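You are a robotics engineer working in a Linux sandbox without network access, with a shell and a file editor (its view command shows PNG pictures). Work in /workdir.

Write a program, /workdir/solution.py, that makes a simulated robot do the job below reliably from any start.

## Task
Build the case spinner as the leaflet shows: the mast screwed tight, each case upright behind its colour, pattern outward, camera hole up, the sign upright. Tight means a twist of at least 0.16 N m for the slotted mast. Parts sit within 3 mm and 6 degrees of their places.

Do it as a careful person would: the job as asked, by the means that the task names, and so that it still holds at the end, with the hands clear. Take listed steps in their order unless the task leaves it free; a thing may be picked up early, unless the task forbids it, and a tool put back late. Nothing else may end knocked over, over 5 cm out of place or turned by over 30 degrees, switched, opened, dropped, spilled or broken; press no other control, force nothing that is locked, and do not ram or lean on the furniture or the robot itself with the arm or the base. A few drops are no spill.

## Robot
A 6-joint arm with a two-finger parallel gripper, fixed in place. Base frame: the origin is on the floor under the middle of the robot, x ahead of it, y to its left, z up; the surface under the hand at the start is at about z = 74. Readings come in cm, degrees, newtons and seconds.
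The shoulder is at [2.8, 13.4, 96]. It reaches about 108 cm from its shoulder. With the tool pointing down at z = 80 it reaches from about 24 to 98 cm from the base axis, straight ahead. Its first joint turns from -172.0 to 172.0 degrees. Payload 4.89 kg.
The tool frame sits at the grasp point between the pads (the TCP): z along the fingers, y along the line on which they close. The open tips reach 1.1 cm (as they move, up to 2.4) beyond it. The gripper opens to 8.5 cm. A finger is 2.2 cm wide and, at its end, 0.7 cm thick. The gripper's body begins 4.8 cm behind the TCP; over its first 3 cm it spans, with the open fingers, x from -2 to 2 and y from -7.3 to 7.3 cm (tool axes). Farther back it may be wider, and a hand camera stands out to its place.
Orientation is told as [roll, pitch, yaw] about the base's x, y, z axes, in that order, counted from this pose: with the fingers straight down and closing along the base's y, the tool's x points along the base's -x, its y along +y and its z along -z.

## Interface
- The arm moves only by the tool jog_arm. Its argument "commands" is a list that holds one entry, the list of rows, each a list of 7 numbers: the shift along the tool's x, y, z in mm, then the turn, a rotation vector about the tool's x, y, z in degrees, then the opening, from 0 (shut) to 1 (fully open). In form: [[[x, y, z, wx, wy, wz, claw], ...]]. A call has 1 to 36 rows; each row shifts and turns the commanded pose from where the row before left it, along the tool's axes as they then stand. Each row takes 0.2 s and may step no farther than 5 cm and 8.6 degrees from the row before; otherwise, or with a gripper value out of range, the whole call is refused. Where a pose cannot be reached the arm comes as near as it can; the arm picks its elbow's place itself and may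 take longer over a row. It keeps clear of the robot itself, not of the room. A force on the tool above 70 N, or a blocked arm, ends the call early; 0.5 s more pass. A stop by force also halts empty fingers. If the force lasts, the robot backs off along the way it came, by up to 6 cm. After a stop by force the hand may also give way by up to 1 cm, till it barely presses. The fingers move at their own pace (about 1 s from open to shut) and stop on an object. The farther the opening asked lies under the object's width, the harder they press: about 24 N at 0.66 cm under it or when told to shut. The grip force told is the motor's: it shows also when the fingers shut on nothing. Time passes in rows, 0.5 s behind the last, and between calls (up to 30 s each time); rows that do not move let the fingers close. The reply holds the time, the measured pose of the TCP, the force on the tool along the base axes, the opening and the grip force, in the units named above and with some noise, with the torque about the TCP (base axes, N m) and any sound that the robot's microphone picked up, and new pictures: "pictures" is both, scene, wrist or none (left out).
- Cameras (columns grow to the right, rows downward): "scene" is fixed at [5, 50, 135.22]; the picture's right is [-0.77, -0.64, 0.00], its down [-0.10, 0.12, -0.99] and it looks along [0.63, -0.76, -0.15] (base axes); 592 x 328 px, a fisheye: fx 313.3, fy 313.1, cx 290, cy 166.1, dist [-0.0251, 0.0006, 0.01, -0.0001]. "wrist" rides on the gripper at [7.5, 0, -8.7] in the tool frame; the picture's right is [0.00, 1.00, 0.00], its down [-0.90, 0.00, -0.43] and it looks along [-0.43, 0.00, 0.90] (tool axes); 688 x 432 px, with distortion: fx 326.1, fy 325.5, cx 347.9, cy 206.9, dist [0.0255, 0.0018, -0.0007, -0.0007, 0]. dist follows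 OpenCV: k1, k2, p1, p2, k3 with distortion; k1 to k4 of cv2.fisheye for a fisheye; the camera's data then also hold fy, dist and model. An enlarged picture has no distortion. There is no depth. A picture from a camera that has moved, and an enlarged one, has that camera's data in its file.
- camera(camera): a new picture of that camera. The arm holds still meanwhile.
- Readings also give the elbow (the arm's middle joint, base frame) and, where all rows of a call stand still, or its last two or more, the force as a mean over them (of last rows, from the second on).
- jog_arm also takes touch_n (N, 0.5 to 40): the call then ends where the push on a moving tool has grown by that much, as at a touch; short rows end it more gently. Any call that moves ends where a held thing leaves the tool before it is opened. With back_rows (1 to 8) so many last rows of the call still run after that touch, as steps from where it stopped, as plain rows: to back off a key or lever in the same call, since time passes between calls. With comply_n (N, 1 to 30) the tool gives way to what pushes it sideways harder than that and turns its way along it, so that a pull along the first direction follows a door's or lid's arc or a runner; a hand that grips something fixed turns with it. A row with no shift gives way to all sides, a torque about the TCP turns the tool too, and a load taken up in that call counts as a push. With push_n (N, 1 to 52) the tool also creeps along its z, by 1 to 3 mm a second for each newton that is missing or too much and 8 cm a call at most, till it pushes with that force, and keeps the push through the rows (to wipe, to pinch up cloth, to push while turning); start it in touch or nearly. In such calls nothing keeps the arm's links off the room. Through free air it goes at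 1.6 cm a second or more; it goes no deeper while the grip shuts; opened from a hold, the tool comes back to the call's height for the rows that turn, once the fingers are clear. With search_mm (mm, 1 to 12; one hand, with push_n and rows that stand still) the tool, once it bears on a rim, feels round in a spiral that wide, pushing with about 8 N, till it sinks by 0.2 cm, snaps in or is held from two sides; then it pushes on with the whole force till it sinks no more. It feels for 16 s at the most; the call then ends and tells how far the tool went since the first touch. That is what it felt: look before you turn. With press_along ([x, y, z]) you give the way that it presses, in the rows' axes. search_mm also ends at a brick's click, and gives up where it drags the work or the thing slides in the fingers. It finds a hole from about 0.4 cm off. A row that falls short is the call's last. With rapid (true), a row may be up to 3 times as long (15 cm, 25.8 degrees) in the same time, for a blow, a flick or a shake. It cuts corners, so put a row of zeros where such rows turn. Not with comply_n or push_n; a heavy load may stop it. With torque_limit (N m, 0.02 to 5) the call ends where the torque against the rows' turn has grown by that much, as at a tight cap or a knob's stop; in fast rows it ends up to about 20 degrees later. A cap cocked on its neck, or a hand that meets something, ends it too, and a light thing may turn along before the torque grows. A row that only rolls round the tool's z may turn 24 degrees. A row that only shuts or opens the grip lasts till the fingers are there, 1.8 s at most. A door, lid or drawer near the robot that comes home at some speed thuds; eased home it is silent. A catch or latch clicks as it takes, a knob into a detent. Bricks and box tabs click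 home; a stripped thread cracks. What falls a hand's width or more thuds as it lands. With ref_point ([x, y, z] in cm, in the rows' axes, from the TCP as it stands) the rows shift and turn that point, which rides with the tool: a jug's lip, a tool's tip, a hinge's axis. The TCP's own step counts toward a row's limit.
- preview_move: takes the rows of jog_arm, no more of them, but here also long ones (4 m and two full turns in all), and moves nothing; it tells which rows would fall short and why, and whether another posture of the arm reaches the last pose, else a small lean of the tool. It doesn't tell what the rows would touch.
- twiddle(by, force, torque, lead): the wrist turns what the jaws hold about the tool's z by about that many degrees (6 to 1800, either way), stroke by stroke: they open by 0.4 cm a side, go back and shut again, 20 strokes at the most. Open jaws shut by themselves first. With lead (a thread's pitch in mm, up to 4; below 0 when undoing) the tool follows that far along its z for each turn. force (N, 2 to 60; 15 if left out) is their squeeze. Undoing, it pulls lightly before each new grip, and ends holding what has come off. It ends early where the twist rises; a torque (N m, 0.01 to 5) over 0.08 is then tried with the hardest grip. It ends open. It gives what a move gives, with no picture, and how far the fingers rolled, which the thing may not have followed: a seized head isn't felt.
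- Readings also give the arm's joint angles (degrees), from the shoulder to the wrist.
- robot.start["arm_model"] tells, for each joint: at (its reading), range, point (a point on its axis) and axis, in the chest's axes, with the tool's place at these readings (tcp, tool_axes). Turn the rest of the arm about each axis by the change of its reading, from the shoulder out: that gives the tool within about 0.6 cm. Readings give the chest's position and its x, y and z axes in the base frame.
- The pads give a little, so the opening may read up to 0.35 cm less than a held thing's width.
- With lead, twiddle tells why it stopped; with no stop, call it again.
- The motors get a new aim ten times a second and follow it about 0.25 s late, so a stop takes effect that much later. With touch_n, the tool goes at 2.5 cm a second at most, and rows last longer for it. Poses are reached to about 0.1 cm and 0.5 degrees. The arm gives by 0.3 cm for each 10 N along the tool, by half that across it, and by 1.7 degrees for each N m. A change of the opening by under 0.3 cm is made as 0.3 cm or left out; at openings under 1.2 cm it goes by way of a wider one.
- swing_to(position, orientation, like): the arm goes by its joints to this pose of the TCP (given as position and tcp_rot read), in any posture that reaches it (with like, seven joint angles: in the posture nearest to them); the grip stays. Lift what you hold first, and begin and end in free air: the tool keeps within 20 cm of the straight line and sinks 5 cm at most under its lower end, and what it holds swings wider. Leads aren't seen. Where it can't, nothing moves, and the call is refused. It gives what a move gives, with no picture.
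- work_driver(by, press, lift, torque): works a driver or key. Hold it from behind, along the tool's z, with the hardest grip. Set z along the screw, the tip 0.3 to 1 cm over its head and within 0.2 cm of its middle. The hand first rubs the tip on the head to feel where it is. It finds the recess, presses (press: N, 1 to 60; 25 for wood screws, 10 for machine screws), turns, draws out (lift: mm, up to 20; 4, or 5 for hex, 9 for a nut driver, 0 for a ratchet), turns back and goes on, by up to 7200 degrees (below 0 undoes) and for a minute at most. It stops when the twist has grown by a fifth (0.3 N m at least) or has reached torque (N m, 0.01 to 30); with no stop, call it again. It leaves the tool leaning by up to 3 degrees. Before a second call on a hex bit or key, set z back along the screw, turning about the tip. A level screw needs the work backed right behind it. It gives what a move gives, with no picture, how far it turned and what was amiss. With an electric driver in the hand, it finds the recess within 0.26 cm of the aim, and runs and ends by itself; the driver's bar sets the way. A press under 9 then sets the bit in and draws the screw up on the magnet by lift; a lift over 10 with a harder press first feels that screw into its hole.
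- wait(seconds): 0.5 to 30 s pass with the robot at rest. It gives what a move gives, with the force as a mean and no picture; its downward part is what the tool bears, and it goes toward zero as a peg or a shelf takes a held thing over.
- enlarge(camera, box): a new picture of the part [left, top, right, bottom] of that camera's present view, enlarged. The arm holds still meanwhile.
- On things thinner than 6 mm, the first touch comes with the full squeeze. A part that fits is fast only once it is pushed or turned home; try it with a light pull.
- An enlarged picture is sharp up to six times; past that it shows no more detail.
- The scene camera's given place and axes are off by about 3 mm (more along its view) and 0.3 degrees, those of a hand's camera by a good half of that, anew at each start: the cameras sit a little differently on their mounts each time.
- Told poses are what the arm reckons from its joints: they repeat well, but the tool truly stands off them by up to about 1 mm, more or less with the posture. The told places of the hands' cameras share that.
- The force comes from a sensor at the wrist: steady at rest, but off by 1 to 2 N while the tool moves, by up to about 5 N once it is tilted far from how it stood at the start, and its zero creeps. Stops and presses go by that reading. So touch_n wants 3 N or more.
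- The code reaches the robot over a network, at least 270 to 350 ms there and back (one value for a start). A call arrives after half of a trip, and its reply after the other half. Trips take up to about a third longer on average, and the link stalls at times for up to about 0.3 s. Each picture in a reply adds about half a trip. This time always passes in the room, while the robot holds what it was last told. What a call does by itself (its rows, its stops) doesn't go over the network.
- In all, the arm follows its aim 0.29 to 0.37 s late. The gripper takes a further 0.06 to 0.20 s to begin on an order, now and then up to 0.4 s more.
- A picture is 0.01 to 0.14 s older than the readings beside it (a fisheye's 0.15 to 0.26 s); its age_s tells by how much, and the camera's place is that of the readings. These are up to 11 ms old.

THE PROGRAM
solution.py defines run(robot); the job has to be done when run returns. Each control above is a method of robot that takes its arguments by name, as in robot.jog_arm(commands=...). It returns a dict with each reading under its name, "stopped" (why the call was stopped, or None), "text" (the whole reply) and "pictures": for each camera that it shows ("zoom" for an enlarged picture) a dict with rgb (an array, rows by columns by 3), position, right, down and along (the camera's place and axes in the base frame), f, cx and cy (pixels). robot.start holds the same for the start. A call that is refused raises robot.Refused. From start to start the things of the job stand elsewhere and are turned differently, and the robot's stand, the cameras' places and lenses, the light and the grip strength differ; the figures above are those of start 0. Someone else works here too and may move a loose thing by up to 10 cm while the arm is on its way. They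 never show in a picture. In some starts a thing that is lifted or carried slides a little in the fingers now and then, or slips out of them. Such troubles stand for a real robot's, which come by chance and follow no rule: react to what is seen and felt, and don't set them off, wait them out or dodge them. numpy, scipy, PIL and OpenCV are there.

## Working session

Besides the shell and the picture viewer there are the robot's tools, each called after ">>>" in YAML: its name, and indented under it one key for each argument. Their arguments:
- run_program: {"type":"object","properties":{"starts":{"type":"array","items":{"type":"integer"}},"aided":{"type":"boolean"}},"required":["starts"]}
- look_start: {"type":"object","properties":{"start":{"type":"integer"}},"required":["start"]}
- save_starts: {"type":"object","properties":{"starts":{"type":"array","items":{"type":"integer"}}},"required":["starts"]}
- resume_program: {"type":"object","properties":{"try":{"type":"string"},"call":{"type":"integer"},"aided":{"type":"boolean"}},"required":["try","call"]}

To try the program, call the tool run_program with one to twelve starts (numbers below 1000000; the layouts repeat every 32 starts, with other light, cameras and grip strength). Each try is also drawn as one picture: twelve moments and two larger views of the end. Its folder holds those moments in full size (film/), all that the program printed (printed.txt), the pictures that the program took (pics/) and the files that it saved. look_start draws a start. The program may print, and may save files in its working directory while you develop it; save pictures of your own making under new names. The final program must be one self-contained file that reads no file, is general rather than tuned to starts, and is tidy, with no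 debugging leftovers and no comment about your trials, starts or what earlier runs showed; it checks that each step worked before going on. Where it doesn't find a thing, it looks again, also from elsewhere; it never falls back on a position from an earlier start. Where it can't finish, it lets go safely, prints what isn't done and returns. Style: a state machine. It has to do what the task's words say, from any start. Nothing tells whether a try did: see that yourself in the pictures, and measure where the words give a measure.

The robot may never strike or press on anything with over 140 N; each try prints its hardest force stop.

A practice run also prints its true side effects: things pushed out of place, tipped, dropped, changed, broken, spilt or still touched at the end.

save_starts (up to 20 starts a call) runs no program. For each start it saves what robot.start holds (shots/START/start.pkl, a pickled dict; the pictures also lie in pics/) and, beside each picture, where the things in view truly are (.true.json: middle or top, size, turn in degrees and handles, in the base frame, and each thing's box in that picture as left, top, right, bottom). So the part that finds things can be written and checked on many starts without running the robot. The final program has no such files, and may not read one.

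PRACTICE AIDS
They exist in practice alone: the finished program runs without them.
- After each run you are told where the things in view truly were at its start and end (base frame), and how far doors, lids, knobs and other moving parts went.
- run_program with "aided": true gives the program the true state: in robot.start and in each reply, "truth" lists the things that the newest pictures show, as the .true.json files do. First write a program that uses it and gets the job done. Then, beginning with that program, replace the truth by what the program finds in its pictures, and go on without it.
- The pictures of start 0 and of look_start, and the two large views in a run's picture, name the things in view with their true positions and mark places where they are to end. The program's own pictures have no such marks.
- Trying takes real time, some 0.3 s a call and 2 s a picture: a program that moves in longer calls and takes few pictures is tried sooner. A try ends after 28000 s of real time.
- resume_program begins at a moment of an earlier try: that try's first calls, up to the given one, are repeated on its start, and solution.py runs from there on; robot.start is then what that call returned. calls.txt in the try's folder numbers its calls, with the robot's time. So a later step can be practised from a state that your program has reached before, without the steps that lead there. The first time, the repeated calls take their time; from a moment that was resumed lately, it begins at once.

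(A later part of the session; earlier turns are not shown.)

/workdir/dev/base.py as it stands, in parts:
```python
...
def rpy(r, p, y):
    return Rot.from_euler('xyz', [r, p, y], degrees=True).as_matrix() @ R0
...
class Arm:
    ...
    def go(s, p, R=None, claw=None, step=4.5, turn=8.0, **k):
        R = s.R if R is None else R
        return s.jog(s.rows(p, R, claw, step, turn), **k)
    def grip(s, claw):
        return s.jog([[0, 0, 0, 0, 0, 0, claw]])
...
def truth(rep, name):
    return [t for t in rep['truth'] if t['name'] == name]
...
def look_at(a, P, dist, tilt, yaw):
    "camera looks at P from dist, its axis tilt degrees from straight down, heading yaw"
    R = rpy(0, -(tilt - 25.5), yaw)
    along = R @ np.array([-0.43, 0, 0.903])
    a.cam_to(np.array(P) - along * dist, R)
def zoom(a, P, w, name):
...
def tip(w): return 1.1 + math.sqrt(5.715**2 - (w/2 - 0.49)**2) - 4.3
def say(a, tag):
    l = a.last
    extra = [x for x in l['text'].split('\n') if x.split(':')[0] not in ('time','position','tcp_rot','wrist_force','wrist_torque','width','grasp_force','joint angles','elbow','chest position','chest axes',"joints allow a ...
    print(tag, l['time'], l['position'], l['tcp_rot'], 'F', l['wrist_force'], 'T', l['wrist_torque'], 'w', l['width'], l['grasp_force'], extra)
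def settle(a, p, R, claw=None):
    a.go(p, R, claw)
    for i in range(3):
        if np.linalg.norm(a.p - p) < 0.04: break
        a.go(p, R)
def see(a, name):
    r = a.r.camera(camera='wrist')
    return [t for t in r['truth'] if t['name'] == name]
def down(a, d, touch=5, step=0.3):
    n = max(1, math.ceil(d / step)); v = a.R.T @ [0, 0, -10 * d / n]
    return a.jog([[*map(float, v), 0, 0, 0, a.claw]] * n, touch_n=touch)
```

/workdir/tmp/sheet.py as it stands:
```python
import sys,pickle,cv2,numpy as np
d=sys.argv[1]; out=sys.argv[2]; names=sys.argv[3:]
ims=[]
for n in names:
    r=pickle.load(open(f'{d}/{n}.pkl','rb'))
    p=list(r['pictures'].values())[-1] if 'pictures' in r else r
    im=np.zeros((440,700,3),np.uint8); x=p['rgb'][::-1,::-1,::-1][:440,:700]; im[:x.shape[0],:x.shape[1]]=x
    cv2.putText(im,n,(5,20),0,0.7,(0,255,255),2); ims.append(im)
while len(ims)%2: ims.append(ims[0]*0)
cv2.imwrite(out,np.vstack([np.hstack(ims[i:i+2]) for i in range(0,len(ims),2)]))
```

```bash
cd /workdir; for d in runs/008* runs/009* runs/010*; do echo $d; cut -c1-200 $d/printed.txt; done
```

```text
runs/008_start1
offset 0.15
at 7.5 [56.8, 13.6, 77.09] [-0.1, 0.0, 0.0] F [0.5, 0.4, 0.5] T [-0.04, 0.07, 0.03] w 6.45 0.0 []
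over 13.8 [69.64, 11.51, 85.12] [0.0, 0.0, 0.1] F [0.1, -0.1, 0.2] T [0.01, 0.02, 0.02] w 4.69 38.3 []
down 16.6 [69.63, 11.5, 82.78] [0.0, 0.0, 0.1] F [-0.3, -0.2, 0.9] T [0.04, 0.04, 0.04] w 4.69 38.7 ["stopped in row 10: the force on the tool changed by as much as was asked; the commanded pose now l
expected z 78.33638329493921
[([69.6, 11.5, 80.4], -33.0, 14)]
at 27.5 [64.89, 39.48, 78.03] [0.0, 0.0, 0.0] F [0.2, 0.1, 0.6] T [-0.04, 0.03, 0.02] w 4.95 0.0 []
over 36.2 [69.7, 11.56, 85.91] [-0.1, -0.1, -19.7] F [0.3, 0.1, -1.4] T [-0.01, 0.05, 0.02] w 3.23 40.0 []
down 39.0 [69.63, 11.51, 83.72] [-0.1, -0.1, -19.7] F [-0.1, 0.5, 0.7] T [-0.04, 0.02, 0.03] w 3.23 39.9 ["stopped in row 10: the force on the tool changed by as much as was asked; the commanded pose 
expected z 80.08543865779582
[([69.5, 11.5, 78.2], -90.0, 0)]
at 49.4 [54.64, -14.0, 80.96] [-0.2, -0.2, 15.6] F [0.3, 0.3, 0.6] T [-0.07, 0.08, 0.03] w 1.47 0.1 []
grip 50.7 [54.63, -14.0, 80.99] [-0.3, -0.2, 15.6] F [0.6, 0.7, 0.5] T [-0.05, 0.12, 0.02] w 0.29 35.0 ['mean force: [0.49, 0.51, 0.63]']
over 60.6 [64.38, 11.54, 85.07] [0.2, 0.1, 89.6] F [0.4, 0.1, -0.2] T [-0.01, 0.08, 0.01] w 0.29 34.4 []
seat 83.604877299294
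[([63.6, 11.5, 81.9], -90.0, 0), ([63.5, -7.0, 77.8], 117.0, 0), ([49.3, -3.6, 74.9], -105.0, 90), ([65.0, -20.5, 77.8], -90.0, 0)] [([69.5, 11.5, 78.2], -90.0, 0)]
step 62.2 [64.39, 11.52, 84.88] [-0.3, -0.1, 90.2] F [0.2, 0.5, -0.1] T [-0.07, 0.04, 0.03] w 0.29 34.9 []
step 63.4 [64.39, 11.53, 84.65] [0.1, 0.1, 90.2] F [0.3, 0.2, -0.2] T [-0.04, 0.04, 0.04] w 0.29 34.5 []
step 64.5 [64.37, 11.55, 84.37] [0.2, 0.1, 89.6] F [0.1, 0.1, 0.1] T [-0.04, 0.03, 0.02] w 0.29 34.5 []
step 65.6 [64.39, 11.55, 84.16] [-0.4, -0.1, 90.2] F [1.0, 0.8, 1.3] T [-0.12, 0.05, 0.03] w 0.29 34.8 []
step 66.7 [64.42, 11.53, 83.83] [0.0, 0.1, 90.2] F [1.7, 0.7, 0.1] T [-0.09, -0.01, 0.02] w 0.29 34.4 []
step 67.8 [64.37, 11.5, 83.68] [-0.3, 0.0, 89.7] F [2.6, 0.4, 0.7] T [-0.02, -0.06, 0.05] w 0.29 34.8 []
step 68.9 [64.44, 11.56, 83.48] [0.3, -0.1, 90.0] F [2.6, -1.1, 2.6] T [-0.05, -0.11, -0.01] w 0.29 34.7 []
open 70.7 [64.41, 11.53, 83.48] [0.2, -0.1, 90.1] F [0.3, 0.1, 0.3] T [-0.02, 0.03, 0.04] w 1.47 0.1 ['mean force: [0.49, 0.04, 0.5]']
[([63.6, 11.5, 80.3], -90.0, 0), ([63.5, -7.0, 77.8], 117.0, 0), ([49.3, -3.6, 74.9], -105.0, 90), ([65.0, -20.5, 77.8], -90.0, 0)] [([69.4, 11.5, 78.2], -90.0, 0)]
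at 81.2 [80.98, 31.48, 90.16] [-0.1, 0.0, 89.8] F [0.2, 0.1, 0.9] T [-0.04, 0.04, 0.02] w 2.6 0.0 []
grip 82.9 [80.91, 31.48, 90.17] [0.5, 0.0, 89.9] F [-2.3, 0.2, 0.6] T [-0.05, 0.45, 0.09] w 1.12 39.7 ['mean force: [-0.95, 0.25, 0.83]']
lift 84.5 [80.96, 31.46, 102.19] [-0.7, -0.1, 90.3] F [0.4, 0.4, -0.3] T [-0.07, 0.06, 0.02] w 0.79 39.5 []
over 91.0 [63.51, 11.45, 99.17] [0.2, -0.4, 90.3] F [0.2, 0.5, 0.1] T [-0.07, 0.03, 0.02] w 0.79 39.6 []
seat 93.71394128426256
[([67.0, 11.5, 92.2], -89.0, 119)]
step 92.7 [63.52, 11.46, 98.62] [0.0, 0.1, 89.8] F [0.4, 0.0, 0.5] T [-0.01, 0.07, 0.03] w 0.79 39.4 []
step 93.8 [63.52, 11.44, 98.0] [0.0, 0.1, 89.8] F [0.2, 0.3, 0.4] T [-0.04, 0.05, 0.03] w 0.79 39.2 []
step 94.9 [63.48, 11.44, 97.33] [-0.3, 0.0, 90.3] F [0.6, -0.1, 0.7] T [0.03, 0.1, 0.02] w 0.79 39.4 []
step 96.0 [63.5, 11.44, 96.85] [0.1, 0.1, 89.8] F [0.2, 0.3, 0.2] T [-0.05, 0.04, 0.03] w 0.79 40.0 []
step 97.2 [63.51, 11.45, 96.18] [0.1, 0.1, 89.8] F [0.4, 0.2, 0.5] T [-0.05, 0.07, 0.03] w 0.79 39.7 []
step 98.3 [63.51, 11.44, 95.66] [-0.2, -0.4, 90.3] F [0.4, 0.3, 0.7] T [-0.04, 0.07, 0.03] w 0.79 40.0 []
step 99.5 [63.5, 11.47, 95.04] [0.0, 0.2, 89.8] F [0.5, 0.1, 1.2] T [0.01, -0.07, 0.04] w 0.79 39.8 []
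step 100.6 [63.56, 11.38, 94.5] [-0.2, 0.0, 90.2] F [2.1, -0.9, 2.6] T [-0.11, -0.33, -0.03] w 0.79 39.9 []
step 101.9 [63.57, 11.5, 93.98] [-0.5, -0.1, 90.0] F [3.1, 1.4, 3.8] T [0.02, -0.48, 0.07] w 0.84 40.2 []
step 103.0 [63.61, 11.54, 93.54] [-0.4, 0.2, 89.9] F [2.9, 1.0, 6.3] T [-0.04, -0.67, 0.05] w 0.88 40.0 []
open 105.3 [63.65, 11.58, 93.52] [-0.9, 0.3, 89.9] F [0.4, 0.2, 0.6] T [-0.03, 0.06, 0.03] w 2.6 0.1 ['mean force: [0.67, 0.31, 0.73]']
[([69.2, 11.4, 82.7], -92.0, 165)] [([63.6, 11.5, 80.3], -90.0, 0), ([63.5, -7.0, 77.8], 117.0, 0), ([49.3, -3.6, 74.9], -105.0, 90), ([65.0, -20.5, 77.8], -90.0, 0)] [([69.4, 11.5, 78.2], -90.0, 0)]
runs/008_start22
offset 0.0
at 7.4 [50.06, 24.38, 77.16] [-0.1, 0.1, 0.0] F [0.0, -0.1, 0.5] T [0.02, -0.01, 0.01] w 6.44 0.1 []
over 15.7 [64.56, 21.58, 85.12] [0.1, 0.1, 0.0] F [0.1, -0.1, 0.1] T [0.01, 0.01, 0.0] w 4.76 22.5 []
down 21.5 [64.46, 21.53, 78.31] [0.1, 0.1, 0.0] F [-0.3, -0.4, 1.5] T [0.05, 0.01, 0.0] w 4.76 22.8 ["stopped in row 24: the force on the tool changed by as much as was asked; the commanded pose now l
expected z 78.33638329493921
[([64.5, 21.5, 76.4], 60.0, 0)]
at 33.6 [53.41, 50.34, 78.01] [0.3, 0.2, 0.0] F [0.2, -0.2, 0.1] T [0.02, 0.04, 0.01] w 4.96 0.0 []
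over 45.2 [64.34, 21.85, 86.08] [-0.7, 0.1, -167.2] F [0.1, 0.0, -1.4] T [0.01, 0.02, 0.0] w 3.36 22.9 ['out of reach, approached as far as the arm can: row 1 (row 1: joint 6 at its end (1 is at the s
down 48.0 [64.41, 21.81, 83.77] [-0.7, 0.2, -167.2] F [-0.3, 0.2, 0.4] T [-0.02, -0.01, 0.01] w 3.36 22.8 ["stopped in row 10: the force on the tool changed by as much as was asked; the commanded pose
expected z 80.08543865779582
[([64.5, 21.5, 78.2], -89.0, 0)]
at 60.7 [46.64, -8.64, 80.23] [0.0, -0.4, -65.7] F [0.5, -0.1, 0.4] T [0.01, 0.07, 0.01] w 1.51 0.1 []
grip 62.2 [46.62, -8.63, 80.23] [0.0, -0.4, -65.7] F [0.2, -0.3, 0.2] T [0.04, 0.04, 0.01] w 0.28 17.4 ['mean force: [0.23, -0.15, 0.61]']
over 70.2 [59.49, 21.41, 85.13] [0.2, 0.4, -89.1] F [0.5, -0.2, 0.0] T [0.04, 0.07, -0.01] w 0.28 18.1 []
seat 83.604877299294
[([50.4, 5.4, 77.8], 77.0, 0), ([58.7, 21.4, 81.9], -89.0, 1), ([59.1, 0.8, 77.8], 90.0, 0), ([62.6, -11.1, 77.8], -86.0, 0)] [([64.5, 21.5, 78.2], -89.0, 0)]
step 71.7 [59.49, 21.4, 84.87] [0.0, -0.1, -89.1] F [0.4, -0.3, 0.4] T [0.05, 0.06, 0.0] w 0.28 18.0 []
step 72.8 [59.49, 21.41, 84.6] [0.0, -0.1, -89.1] F [0.2, -0.1, 0.2] T [0.01, 0.03, 0.0] w 0.28 17.7 []
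step 73.9 [59.5, 21.4, 84.38] [0.0, -0.1, -88.6] F [0.1, -0.3, 0.0] T [0.04, 0.03, 0.0] w 0.28 18.2 []
step 75.0 [59.49, 21.42, 84.03] [0.0, -0.1, -89.1] F [0.1, -0.2, 0.1] T [0.02, 0.05, 0.01] w 0.28 17.7 []
step 76.1 [59.51, 21.4, 83.82] [0.0, -0.1, -89.1] F [0.0, -0.1, 0.1] T [0.01, 0.0, 0.0] w 0.28 17.8 []
step 77.2 [59.5, 21.41, 83.58] [-0.2, 0.5, -89.1] F [0.3, -0.3, 0.6] T [0.0, 0.02, 0.0] w 0.28 18.2 []
step 78.3 [59.5, 21.42, 83.43] [0.0, -0.2, -89.1] F [-0.1, -0.4, 3.3] T [0.04, 0.08, -0.01] w 0.28 18.2 []
open 79.6 [59.49, 21.41, 83.32] [0.1, -0.2, -88.9] F [0.1, -0.2, 0.4] T [0.03, 0.02, 0.0] w 1.48 0.1 ['mean force: [0.16, -0.22, 1.11]']
[([50.4, 5.4, 77.8], 77.0, 0), ([58.7, 21.4, 80.3], -89.0, 0), ([59.1, 0.8, 77.8], 90.0, 0), ([62.6, -11.1, 77.8], -86.0, 0)] [([64.5, 21.5, 78.2], -89.0, 0)]
at 94.3 [75.93, 41.47, 90.27] [0.0, -0.1, 90.0] F [0.1, -0.6, 0.3] T [0.08, 0.02, 0.0] w 2.6 0.0 []
grip 95.8 [75.92, 41.47, 90.24] [0.4, -0.1, 89.8] F [-1.8, 0.4, 0.8] T [0.19, 0.37, 0.08] w 1.12 22.6 ['mean force: [-0.71, -0.33, 0.62]']
lift 97.3 [75.95, 41.47, 102.14] [-0.4, 0.1, 90.2] F [0.5, -0.2, -0.8] T [0.02, 0.08, 0.0] w 0.84 23.5 []
over 103.8 [58.64, 21.4, 99.17] [0.0, 0.0, 90.8] F [0.3, -0.4, 0.5] T [0.06, 0.05, 0.0] w 0.84 22.2 []
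seat 93.71394128426256
[([62.2, 21.5, 92.3], -89.0, 119)]
step 105.4 [58.66, 21.42, 98.6] [0.1, 0.0, 91.3] F [0.4, 0.1, 0.5] T [-0.02, 0.08, 0.0] w 0.84 22.7 []
step 106.5 [58.66, 21.41, 98.05] [0.1, 0.0, 91.3] F [0.3, -0.2, 0.0] T [0.03, 0.05, 0.0] w 0.84 22.5 []
step 107.5 [58.68, 21.4, 97.39] [-0.4, 0.2, 90.8] F [0.0, -0.2, 0.3] T [0.02, 0.03, 0.02] w 0.84 23.3 []
step 108.6 [58.65, 21.42, 96.82] [0.1, 0.0, 90.8] F [0.0, 0.0, 0.1] T [-0.01, 0.0, 0.0] w 0.84 22.8 []
step 109.7 [58.64, 21.4, 96.24] [0.1, 0.0, 91.3] F [0.2, -0.5, 0.3] T [0.09, 0.02, 0.01] w 0.84 22.6 []
step 110.8 [58.67, 21.42, 95.58] [0.1, 0.0, 90.7] F [0.1, 0.0, 0.5] T [0.01, 0.02, 0.01] w 0.84 22.9 []
step 111.9 [58.65, 21.4, 95.05] [0.1, 0.0, 90.8] F [0.4, -0.7, 0.1] T [0.09, 0.05, -0.01] w 0.84 23.2 []
step 113.0 [58.68, 21.42, 94.46] [-0.2, 0.0, 91.3] F [-0.1, -0.4, 0.9] T [0.07, -0.09, 0.0] w 0.81 23.2 []
step 114.1 [58.73, 21.45, 93.98] [-0.6, 0.0, 91.2] F [1.5, -0.7, 2.3] T [0.02, -0.25, -0.02] w 0.84 23.0 []
step 115.2 [58.72, 21.43, 93.39] [-0.2, 0.0, 90.8] F [1.7, 0.1, 3.7] T [0.1, -0.4, 0.03] w 0.87 22.4 []
open 116.6 [58.68, 21.45, 93.22] [0.5, 0.0, 90.8] F [0.0, -0.2, 0.2] T [0.02, 0.02, 0.01] w 2.55 0.0 ['mean force: [0.51, -0.17, 0.76]']
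[([64.1, 21.5, 82.7], -91.0, 165)] [([50.4, 5.4, 77.8], 77.0, 0), ([58.7, 21.4, 80.3], -89.0, 0), ([59.1, 0.8, 77.8], 90.0, 0), ([62.6, -11.1, 77.8], -86.0, 0)] [([64.5, 21.5, 78.2], -89.0, 0)]
runs/008_start24
offset 0.25
at 4.5 [60.47, -2.22, 77.13] [0.2, -0.1, 0.0] F [0.0, 0.3, 0.0] T [-0.06, 0.0, 0.01] w 6.45 0.0 []
over 10.8 [74.73, 1.49, 85.16] [0.1, 0.3, 0.0] F [-0.5, -0.1, -0.7] T [0.01, -0.09, 0.0] w 4.75 19.3 []
down 13.6 [74.8, 1.51, 82.88] [0.1, 0.3, 0.0] F [0.6, 0.1, 0.1] T [-0.04, 0.06, 0.02] w 4.75 19.6 ["stopped in row 10: the force on the tool changed by as much as was asked; the commanded pose now lie
expected z 78.33638329493921
[([74.7, 1.4, 80.5], -100.0, 26)]
at 25.1 [62.99, 32.09, 77.99] [0.4, 0.0, 0.0] F [0.2, 0.1, 0.4] T [-0.02, 0.02, 0.0] w 5.0 0.0 []
over 34.2 [74.72, 1.5, 85.99] [-0.1, 0.1, -157.8] F [0.0, 0.6, -1.9] T [-0.07, 0.0, -0.02] w 3.27 19.9 []
down 37.0 [74.78, 1.5, 83.71] [-0.1, 0.1, -157.8] F [0.4, 0.4, -0.7] T [-0.04, -0.04, -0.01] w 3.27 20.4 ["stopped in row 10: the force on the tool changed by as much as was asked; the commanded pose 
expected z 80.08543865779582
[([74.5, 1.5, 78.2], -90.0, 0)]
at 47.2 [55.01, -23.98, 80.18] [0.1, 0.3, -71.7] F [0.2, 0.4, 0.1] T [-0.06, 0.01, 0.0] w 1.45 0.1 []
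grip 48.7 [54.98, -24.02, 80.16] [0.3, 0.3, -71.7] F [0.1, 0.2, -0.3] T [-0.02, 0.03, 0.0] w 0.28 15.1 ['mean force: [0.13, 0.24, -0.21]']
over 60.6 [69.26, 1.54, 85.1] [0.0, 0.0, 89.9] F [0.2, 0.0, -0.7] T [-0.02, 0.02, -0.01] w 0.28 14.9 []
seat 83.604877299294
[([68.5, 1.5, 81.9], -90.0, 0), ([91.8, -40.4, 77.0], -157.0, 0), ([60.5, -35.1, 77.8], 108.0, 0), ([70.7, -26.5, 77.8], 114.0, 0)] [([74.5, 1.5, 78.2], -90.0, 0)]
step 62.2 [69.34, 1.46, 84.89] [0.0, -0.1, 89.9] F [0.1, 0.2, -0.8] T [-0.03, 0.01, -0.01] w 0.28 15.9 []
step 63.4 [69.36, 1.46, 84.68] [0.0, 0.0, 89.9] F [0.1, 0.2, -0.5] T [-0.03, -0.01, 0.01] w 0.28 15.1 []
step 64.5 [69.37, 1.49, 84.35] [-0.1, 0.0, 90.5] F [0.0, 0.4, -0.2] T [-0.06, -0.01, 0.01] w 0.28 15.0 []
step 65.6 [69.37, 1.47, 84.21] [0.3, 0.3, 89.9] F [0.0, 0.0, 1.4] T [0.02, 0.0, 0.02] w 0.28 15.3 []
step 66.7 [69.37, 1.42, 84.13] [-0.1, 0.2, 89.9] F [-0.4, 0.2, 5.4] T [-0.22, 0.06, -0.02] w 0.28 15.3 []
step 67.9 [69.38, 1.44, 84.1] [-0.2, 0.3, 89.8] F [-0.4, 0.0, 10.3] T [-0.26, 0.07, -0.05] w 0.33 14.9 []
step 69.0 [69.4, 1.41, 84.07] [-0.2, -0.5, 90.2] F [0.4, 0.3, 14.4] T [-0.15, 0.07, -0.07] w 0.33 15.0 []
open 70.9 [69.4, 1.42, 84.01] [-0.2, -0.5, 90.3] F [0.0, 0.8, 0.2] T [-0.12, -0.03, 0.0] w 1.48 0.0 ['mean force: [-0.11, 0.63, 0.62]']
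[([68.7, 1.4, 80.3], -89.0, 0), ([91.8, -40.4, 77.0], -157.0, 0), ([60.5, -35.1, 77.8], 108.0, 0), ([70.7, -26.5, 77.8], 114.0, 0)] [([74.5, 1.5, 78.2], -89.0, 0)]
at 84.3 [85.99, 21.47, 90.3] [0.0, 0.0, 90.3] F [-0.3, 0.6, -0.2] T [-0.1, -0.04, -0.01] w 2.6 0.1 []
grip 85.8 [85.89, 21.5, 90.25] [0.3, 0.0, 90.2] F [-1.4, 0.4, -0.1] T [-0.07, 0.08, -0.01] w 1.12 19.5 ['mean force: [-0.86, 0.58, -0.18]']
lift 87.4 [86.01, 21.49, 102.09] [-0.3, 0.0, 90.2] F [0.1, 0.5, -0.9] T [-0.04, -0.01, -0.02] w 1.07 19.3 []
over 91.8 [68.42, 1.38, 99.23] [0.1, -0.1, 91.3] F [0.4, 0.2, -0.5] T [-0.02, 0.05, -0.01] w 1.07 19.9 []
seat 93.71394128426256
[([68.9, 1.4, 91.3], -89.0, 94)]
step 93.4 [68.42, 1.39, 98.64] [0.2, -0.1, 90.8] F [0.0, 0.4, -0.2] T [-0.05, 0.01, 0.01] w 1.07 19.7 []
step 94.6 [68.4, 1.4, 98.14] [-0.2, 0.2, 91.2] F [-0.9, 0.6, 2.2] T [-0.01, -0.02, 0.01] w 1.05 19.4 []
step 95.8 [68.39, 1.39, 97.47] [0.3, -0.1, 90.8] F [-0.5, -0.1, 0.4] T [-0.04, -0.01, 0.02] w 1.0 19.7 []
step 96.9 [68.41, 1.38, 96.82] [-0.2, 0.3, 91.3] F [-0.3, 0.6, -0.3] T [-0.1, -0.05, 0.01] w 0.85 20.3 []
step 98.1 [68.43, 1.36, 96.26] [0.2, -0.2, 90.8] F [0.6, 0.4, 0.0] T [-0.06, 0.08, 0.01] w 0.85 19.6 []
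step 99.2 [68.38, 1.36, 95.71] [0.2, -0.2, 90.8] F [-1.1, 0.4, 2.8] T [-0.04, 0.04, 0.01] w 0.85 19.7 []
step 100.3 [68.33, 1.38, 95.66] [-0.1, 0.2, 91.3] F [-7.3, 0.8, 13.9] T [0.04, 0.05, 0.07] w 0.85 19.8 []
open 102.7 [68.34, 1.36, 95.66] [-0.1, 0.3, 91.3] F [-0.1, 0.5, -0.1] T [-0.08, -0.01, 0.01] w 2.55 0.0 ['mean force: [-0.23, 0.44, 0.06]']
[([65.9, 0.8, 79.3], -89.0, 145)] [([70.2, 1.4, 80.5], -89.0, 29), ([91.8, -40.4, 77.0], -157.0, 0), ([60.5, -35.1, 77.8], 108.0, 0), ([70.7, -26.5, 77.8], 114.0, 0)] [([74.6, 1.5, 78.2], -89.0, 0)]
runs/009*
runs/010*cut: 'runs/009*/printed.txt': No such file or directory
cut: 'runs/010*/printed.txt': No such file or directory
```

```bash
cd /workdir
cat >> dev/base.py <<'E'
import builtins
def print(*a): 
    with open('log.txt', 'a') as f: builtins.print(*a, file=f)
def brief(ts): return [(t['centre'], t['yaw'], t['tilt']) for t in ts]
def wrap(x): return (x + 180) % 360 - 180
E
cat > dev/e1.py <<'E'
def run(robot):
    a = Arm(robot)
    T = {t['name']: t for t in robot.start['truth']}
    c = np.array(T['blue dragon case']['centre'])
    a.go([60, 30, 110])
    look_at(a, c + [0,0,3], 27, 50, 150); zoom(a, c + [0,0,3], 220, 'b1'); say(a, 'look')
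    a.go(a.p + [0,0,8]); look_at(a, c + [0,0,3], 27, 60, 80); zoom(a, c + [0,0,1], 280, 'b2')
    a.go(a.p + [0,0,8]); look_at(a, c + [0,0,3], 30, 40, 0); a.go(a.p + [0,0,8])
    c = np.array(T['green star case']['centre'])
    a.go([60, 0, 115]); look_at(a, c + [0,0,3], 27, 50, -150); zoom(a, c + [0,0,3], 220, 'b3')
    a.go(a.p + [0,0,8]); look_at(a, c + [0,0,3], 27, 60, -80); zoom(a, c + [0,0,1], 280, 'b4')
    a.go(a.p + [0,0,8]); a.go([60, 20, 112], rpy(0,0,0))
    c = np.array(T['orange flower case']['centre'])
    for k, (dy, depth, yaw) in enumerate([(3.2, 3.2, -90), (-3.2, 3.2, 90), (3.2, 2.0, -90), (-3.2, 2.0, 90)]):
        R = rpy(0,0,yaw)
        g = c + [0.15, dy, 0]; g[2] = 89.7 - depth + tip(1.2)
        a.go([g[0], g[1], 100], R, 2.6/8.5); settle(a, g + [0,0,4], R); a.go(g, R); a.grip(0); say(a,'grip')
        p = a.p; a.go(p + [0,0,4], R); say(a, 'lift'); robot.wait(seconds=2)
        rep = robot.camera(camera='wrist'); print(brief(truth(rep,'orange flower case'))); pickle.dump(rep, open(f'h{k}.pkl','wb'))
        down(a, 4.2, 4); say(a, 'down'); a.grip(2.6/8.5); a.go(a.p + [0,0,8]); print(brief(see(a,'orange flower case')))
E
cat dev/base.py dev/e1.py > solution.py
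```

```text
(no output)
```

>>> run_program:
  starts: [11]
  aided: true

```text
start 11: the program ran to its end; ended at 128 s after 73 calls; force stops 0; side effects: none; picture: runs/009_start11/film.png
truly, at the start (base frame, cm): wide bearing ring middle [46.1, 7.0, 75.2], turned -58.0 degrees; small collar middle [57.5, 18.7, 75.2], turned 2.0 degrees; case holder middle [69.5, -32.4, 77.8], turned 0.0 degrees; orange flower case middle [70.8, 26.5, 82.3], turned -90.0 degrees; case holder middle [47.3, -7.8, 77.8], turned 85.0 degrees; green star case middle [70.8, -25.5, 82.3], turned -90.0 degrees; case holder middle [52.8, -8.3, 77.8], turned 76.0 degrees; blue dragon case middle [70.8, 38.5, 82.3], turned -90.0 degrees; case holder middle [53.0, -25.8, 77.8], turned -15.0 degrees; pink dotted case middle [70.8, -13.5, 82.3], turned -90.0 degrees; spinner disc middle [51.4, 36.9, 76.1], turned -111.0 degrees; shop sign middle [63.0, -21.5, 77.8], turned -90.0 degrees; slotted mast middle [63.0, -7.5, 82.7], turned -90.0 degrees; spinner foot middle [59.5, 6.5, 78.4], turned -90.0 degrees; spinner work mat middle [59.5, 6.5, 75.6], turned -90.0 degrees; leaflet middle [93.3, 6.1, 87.3], turned -91.0 degrees
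truly, at the end (base frame, cm): wide bearing ring middle [46.1, 7.0, 75.2], turned -58.0 degrees; small collar middle [57.5, 18.7, 75.2], turned 2.0 degrees; case holder middle [69.5, -32.4, 77.8], turned 0.0 degrees; orange flower case middle [70.9, 26.7, 82.3], turned -90.0 degrees; case holder middle [47.3, -7.8, 77.8], turned 85.0 degrees; green star case middle [70.8, -25.5, 82.3], turned -90.0 degrees; case holder middle [52.8, -8.3, 77.8], turned 76.0 degrees; blue dragon case middle [70.7, 38.5, 82.3], turned -90.0 degrees; case holder middle [53.0, -25.8, 77.8], turned -15.0 degrees; pink dotted case middle [70.8, -13.5, 82.3], turned -90.0 degrees; spinner disc middle [51.4, 36.9, 76.1], turned -111.0 degrees; shop sign middle [63.0, -21.5, 77.8], turned -90.0 degrees; slotted mast middle [63.0, -7.5, 82.7], turned -90.0 degrees; spinner foot middle [59.5, 6.5, 78.4], turned -90.0 degrees; spinner work mat middle [59.5, 6.5, 75.6], turned -90.0 degrees; leaflet middle [93.3, 6.1, 87.3], turned -91.0 degrees
```

```bash
cd /workdir; d=runs/009_start11; cut -c1-130 $d/log.txt; python3 tmp/sheet.py $d tmp/a.png b1 b2 b3 b4 h0 h1
```

```text
look 8.8 [79.7, 33.35, 97.83] [-0.2, -24.4, 150.0] F [0.6, -0.3, -1.0] T [0.08, 0.13, -0.01] w 8.52 0.1 []
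grip 47.6 [70.93, 29.64, 89.07] [-0.1, -0.2, -90.1] F [-0.8, -0.1, 0.5] T [0.02, 0.03, -0.03] w 1.12 21.9 ['mean force: [-0.81, -0
lift 48.8 [70.94, 29.64, 93.11] [-0.1, 0.4, -90.1] F [-0.7, -0.5, -0.6] T [0.08, -0.12, -0.02] w 1.12 22.2 []
[([71.0, 26.6, 86.2], -89.0, 91)]
down 54.4 [70.9, 29.63, 91.51] [-0.2, 0.3, -90.1] F [-0.4, -0.2, 0.7] T [0.04, -0.04, 0.0] w 1.12 21.7 ["stopped in row 8: the for
[([70.7, 26.6, 82.3], -90.0, 93)]
grip 68.0 [71.02, 26.47, 99.49] [-0.8, 0.2, -164.6] F [-1.0, -0.3, 0.5] T [0.05, -0.15, -0.01] w 0.0 17.8 ['mean force: [-0.74, -0
lift 69.1 [71.02, 26.47, 99.49] [-0.8, 0.2, -164.6] F [-0.9, -0.3, 0.1] T [0.05, -0.12, -0.01] w 0.0 17.6 ['out of reach, approach
[([70.7, 26.6, 82.3], -90.0, 93)]
down 76.3 [71.03, 26.46, 95.37] [-0.8, 0.1, -164.6] F [-0.4, -0.3, 0.6] T [0.05, -0.05, 0.01] w 0.0 18.5 []
[([70.7, 26.6, 82.3], -90.0, 93)]
grip 90.4 [70.98, 29.66, 90.28] [0.2, -0.2, -89.9] F [-0.6, -0.3, 0.3] T [0.03, -0.03, -0.03] w 1.16 21.6 ['mean force: [-0.59, -0
lift 91.6 [70.96, 29.66, 94.23] [-0.1, 0.2, -89.9] F [-0.2, -0.6, -0.7] T [0.1, -0.03, -0.01] w 1.16 21.9 []
[([71.0, 26.6, 86.2], -89.0, 90)]
down 98.9 [70.99, 29.67, 90.33] [-0.2, 0.1, -89.9] F [-0.4, -0.1, 0.6] T [0.03, -0.01, -0.01] w 1.16 22.0 ["stopped in row 15: the
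[([70.8, 26.7, 82.3], -90.0, 92)]
grip 115.5 [70.87, 23.35, 90.18] [0.0, -0.1, 90.1] F [-0.5, -0.4, 0.8] T [0.09, -0.06, 0.03] w 1.16 22.1 ['mean force: [-0.29, -0.
lift 116.7 [70.87, 23.33, 94.23] [0.0, 0.0, 90.1] F [-0.1, -0.3, -0.3] T [0.04, -0.01, 0.0] w 1.16 21.7 []
[([71.0, 26.7, 86.3], -91.0, 90)]
down 124.1 [70.89, 23.32, 90.2] [0.0, -0.1, 90.1] F [-0.5, 0.0, 0.8] T [0.0, -0.03, 0.02] w 1.16 21.6 ["stopped in row 15: the for
[([70.9, 26.7, 82.3], -90.0, 91)]
```

View /workdir/tmp/a.png

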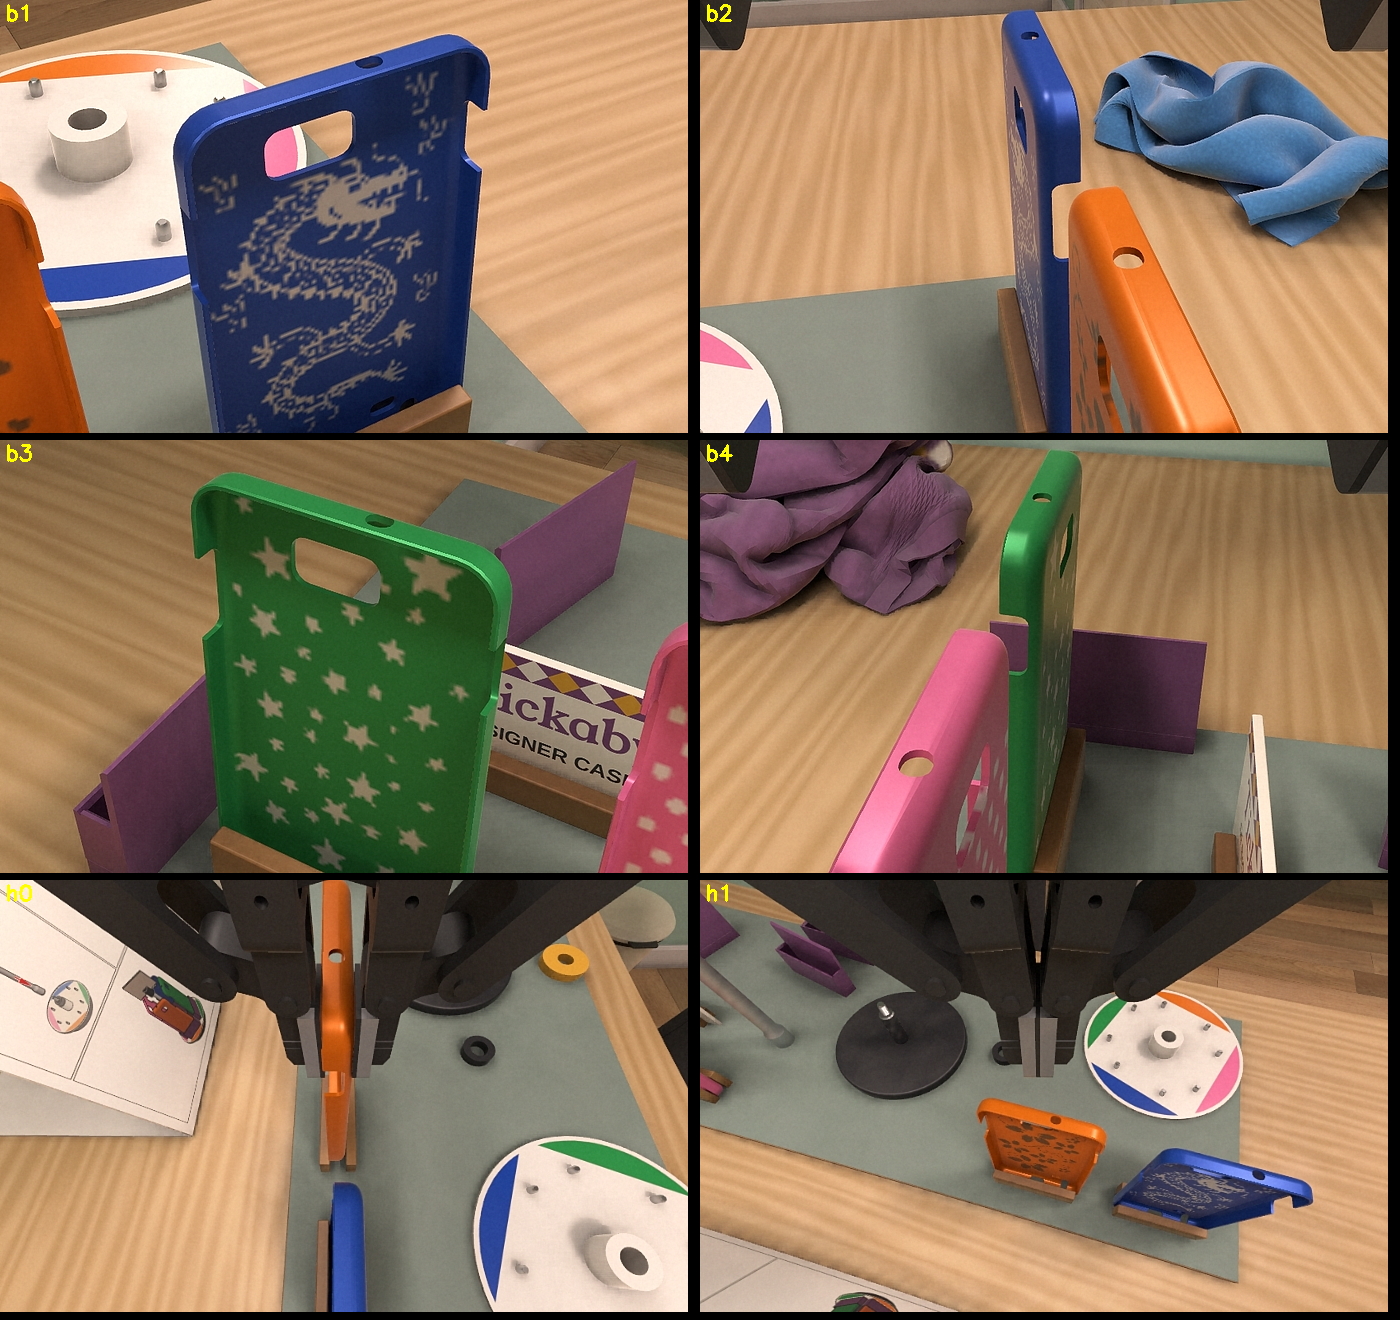

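```bash
cd /workdir
cat > tmp/col.py <<'E'
import pickle,json,cv2,numpy as np
np.set_printoptions(precision=2,suppress=True,linewidth=200)
def proj(p,P):
    d=np.array(P,float)-p['position']; x=d@p['right']/(d@p['along']); y=d@p['down']/(d@p['along']); r=x*x+y*y; k=1+p['dist'][0]*r+p['dist'][1]*r*r
    return int(round(p['cx']+p['f']*x*k)),int(round(p['cy']+p['fy']*y*k))
for s in range(32):
    d=pickle.load(open(f'shots/{s}/start.pkl','rb')); p=d['pictures']['wrist']
    T={t['name']:t for t in json.load(open(f'shots/{s}/pics/000_scene.true.json'))['things']+json.load(open(f'shots/{s}/pics/000_wrist.true.json'))['things']}
    F=np.array(T['shop sign']['centre'])+[-3.5,28,0]; F[2]=0
    def c(P):
        u,v=proj(p,P)
        if not(3<u<684 and 3<v<250): return '      -      '
        return '%3d,%3d,%3d  '%tuple(np.median(p['rgb'][v-1:v+2,u-1:u+2].reshape(-1,3),0))
    h=[t for t in json.load(open(f'shots/{s}/pics/000_wrist.true.json'))['things'] if t['name']=='case holder']
    if s%2==0 or s==5: print('%2d'%s,'f%.0f'%p['f'],'mat',c(F+[-9,-7,74.8]),'wood',c(F+[-18.5,15,74]),'foot',c(F+[-4,0,76]),'ring',c(np.array(T['wide bearing ring']['centre'])+[0,1.7,.45]),'disc',c(np.array(T['spinner disc']['centre'])+[0,-4,-.8]),'hold',c(h[0]['centre']) if h else '')
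E
python3 tmp/col.py
```

```text
 0 f326 mat  98,106,100   wood 143,119, 89   foot  80, 78, 79   ring       -       disc 183,177,173   hold  73, 50, 69  
 2 f326 mat 138,143,133   wood 208,162,123   foot 105, 98, 98   ring 242,181, 91   disc 255,244,239   hold  95, 57, 85  
 4 f326 mat 149,160,150   wood       -       foot  99, 96, 98   ring 255,193, 86   disc 255,255,255   hold  42, 27, 39  
 5 f326 mat       -       wood 245,185,134   foot       -       ring 255,202,117   disc       -       hold 163, 99,127  
 6 f326 mat 116,123,116   wood       -       foot  77, 73, 74   ring 212,154, 69   disc 235,222,217   hold 100, 68, 92  
 8 f326 mat 181,192,184   wood       -       foot 152,148,151   ring 255,247,158   disc       -       hold  84, 64, 81  
10 f326 mat 152,162,154   wood 226,184,140   foot 124,121,126   ring 253,211,125   disc 254,254,255   hold  61, 35, 56  
12 f326 mat       -       wood       -       foot       -       ring       -       disc       -       hold       -      
14 f326 mat 173,182,168   wood       -       foot 129,123,122   ring       -       disc       -       hold 157, 97,142  
16 f326 mat       -       wood 222,177,137   foot       -       ring       -       disc       -       hold       -      
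18 f326 mat 150,163,160   wood       -       foot       -       ring       -       disc       -       hold       -      
20 f326 mat 152,165,160   wood 228,193,155   foot       -       ring 247,209,131   disc       -       hold       -      
22 f326 mat 117,127,127   wood 198,166,139   foot  84, 83, 90   ring 213,164, 87   disc 224,217,223   hold  22,  7, 22  
24 f326 mat 139,153,148   wood 227,192,156   foot 112,112,118   ring 246,192,102   disc 254,252,252   hold  46, 25, 44  
26 f326 mat       -       wood 225,185,144   foot       -       ring       -       disc       -       hold       -      
28 f326 mat 117,115,102   wood 190,145,104   foot       -       ring 218,155, 76   disc 235,219,207   hold  46, 22, 36  
30 f326 mat 187,195,178   wood       -       foot 143,133,133   ring 255,255,173   disc       -       hold 154, 92,126  
```

>>> save_starts:
  starts: [32,33,52,116,1044]

```text
shots/32: start.pkl, pics/000_scene.true.json, pics/000_wrist.true.json
shots/33: start.pkl, pics/000_scene.true.json, pics/000_wrist.true.json
shots/52: start.pkl, pics/000_scene.true.json, pics/000_wrist.true.json
shots/116: start.pkl, pics/000_scene.true.json, pics/000_wrist.true.json
shots/1044: start.pkl, pics/000_scene.true.json, pics/000_wrist.true.json
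```

```bash
cd /workdir; python3 - <<'E'
import pickle,json
for s in (0,32,1,33,20,52,116,1044):
    d=pickle.load(open(f'shots/{s}/start.pkl','rb')); p=d['pictures']['wrist']
    T={t['name']:t for t in json.load(open(f'shots/{s}/pics/000_scene.true.json'))['things']+json.load(open(f'shots/{s}/pics/000_wrist.true.json'))['things']}
    print(s,d['position'],d['pictures']['scene']['position'],p['f'],p['cx'],p['dist'][:2],p['rgb'].shape,p['rgb'].mean((0,1)).round(),T['shop sign']['centre'],T['wide bearing ring']['centre'])
E
```

```text
0 [48.23, 23.97, 111.14] [  5.    50.   135.22] 326.1 347.9 [0.0255 0.0018] (432, 688, 3) [94. 84. 70.] [73.0, -11.5, 77.8] [71.6, 30.5, 75.2]
32 [45.17, 24.82, 110.18] [ 40.    65.   135.22] 326.1 347.9 [0.0255 0.0018] (432, 688, 3) [172. 151. 125.] [73.0, -11.5, 77.8] [71.6, 30.5, 75.2]
1 [55.52, 7.47, 102.31] [  5.    50.   135.22] 326.1 347.9 [0.0255 0.0018] (432, 688, 3) [114. 109. 104.] [73.0, -16.5, 77.8] [56.8, 13.5, 75.2]
33 [49.48, 35.61, 107.11] [ 22.   -50.   151.22] 326.1 347.9 [0.0255 0.0018] (432, 688, 3) [118. 103.  84.] [73.0, -16.5, 77.8] [56.8, 13.5, 75.2]
20 [55.38, 8.63, 107.23] [ 22.   -50.   151.22] 326.1 347.9 [0.0255 0.0018] (432, 688, 3) [137. 123. 108.] [83.0, -11.5, 77.8] [66.1, 17.9, 75.2]
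52 [33.67, 34.43, 108.97] [ 40.    65.   151.22] 326.1 347.9 [0.0255 0.0018] (432, 688, 3) [122. 107.  88.] [83.0, -11.5, 77.8] [66.1, 17.9, 75.2]
116 [55.57, 25.79, 103.3] [  5.   -50.   151.21] 326.1 347.9 [0.0255 0.0018] (432, 688, 3) [146. 129. 110.] [83.0, -11.5, 77.8] [66.1, 17.9, 75.2]
1044 [43.62, 46.42, 107.12] [ 40.   -50.   135.22] 326.1 347.9 [0.0255 0.0018] (432, 688, 3) [139. 121. 101.] [83.0, -11.5, 77.8] [66.1, 17.9, 75.2]
```

```bash
cd /workdir; python3 - <<'E'
import pickle,json,numpy as np,sys
sys.path.insert(0,'dev'); import base
from scipy.spatial.transform import Rotation as Rot
np.set_printoptions(precision=3,suppress=True,linewidth=200)
A=[];B=[]
for s in range(32):
    d=pickle.load(open(f'shots/{s}/start.pkl','rb')); p=d['pictures']['wrist']
    for R,L in ((np.array(d['arm_model']['tool_axes']).T,A),(base.rpy(*d['tcp_rot']),B)):
        C=R.T@np.array([p['right'],p['down'],p['along']]).T
        L.append([*(R.T@(p['position']-d['position'])),np.degrees(np.arcsin(C[0,2])),np.degrees(C[1,2]),np.degrees(C[1,1])])
for L in (A,B): print(np.mean(L,0),np.std(L,0))
print(np.array(A)[:5])
E
```

```text
[  7.503   0.015  -8.766 -25.485  -0.007  -0.003] [0.075 0.081 0.017 0.055 0.045 0.042]
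[  7.504   0.016  -8.766 -25.491  -0.013  -0.013] [0.075 0.081 0.017 0.066 0.058 0.052]
[[  7.549  -0.054  -8.778 -25.463   0.046  -0.034]
 [  7.574  -0.094  -8.785 -25.44   -0.032   0.012]
 [  7.396   0.09   -8.773 -25.597  -0.      0.048]
 [  7.484  -0.096  -8.735 -25.51    0.042   0.03 ]
 [  7.536   0.085  -8.774 -25.521   0.081   0.064]]
```

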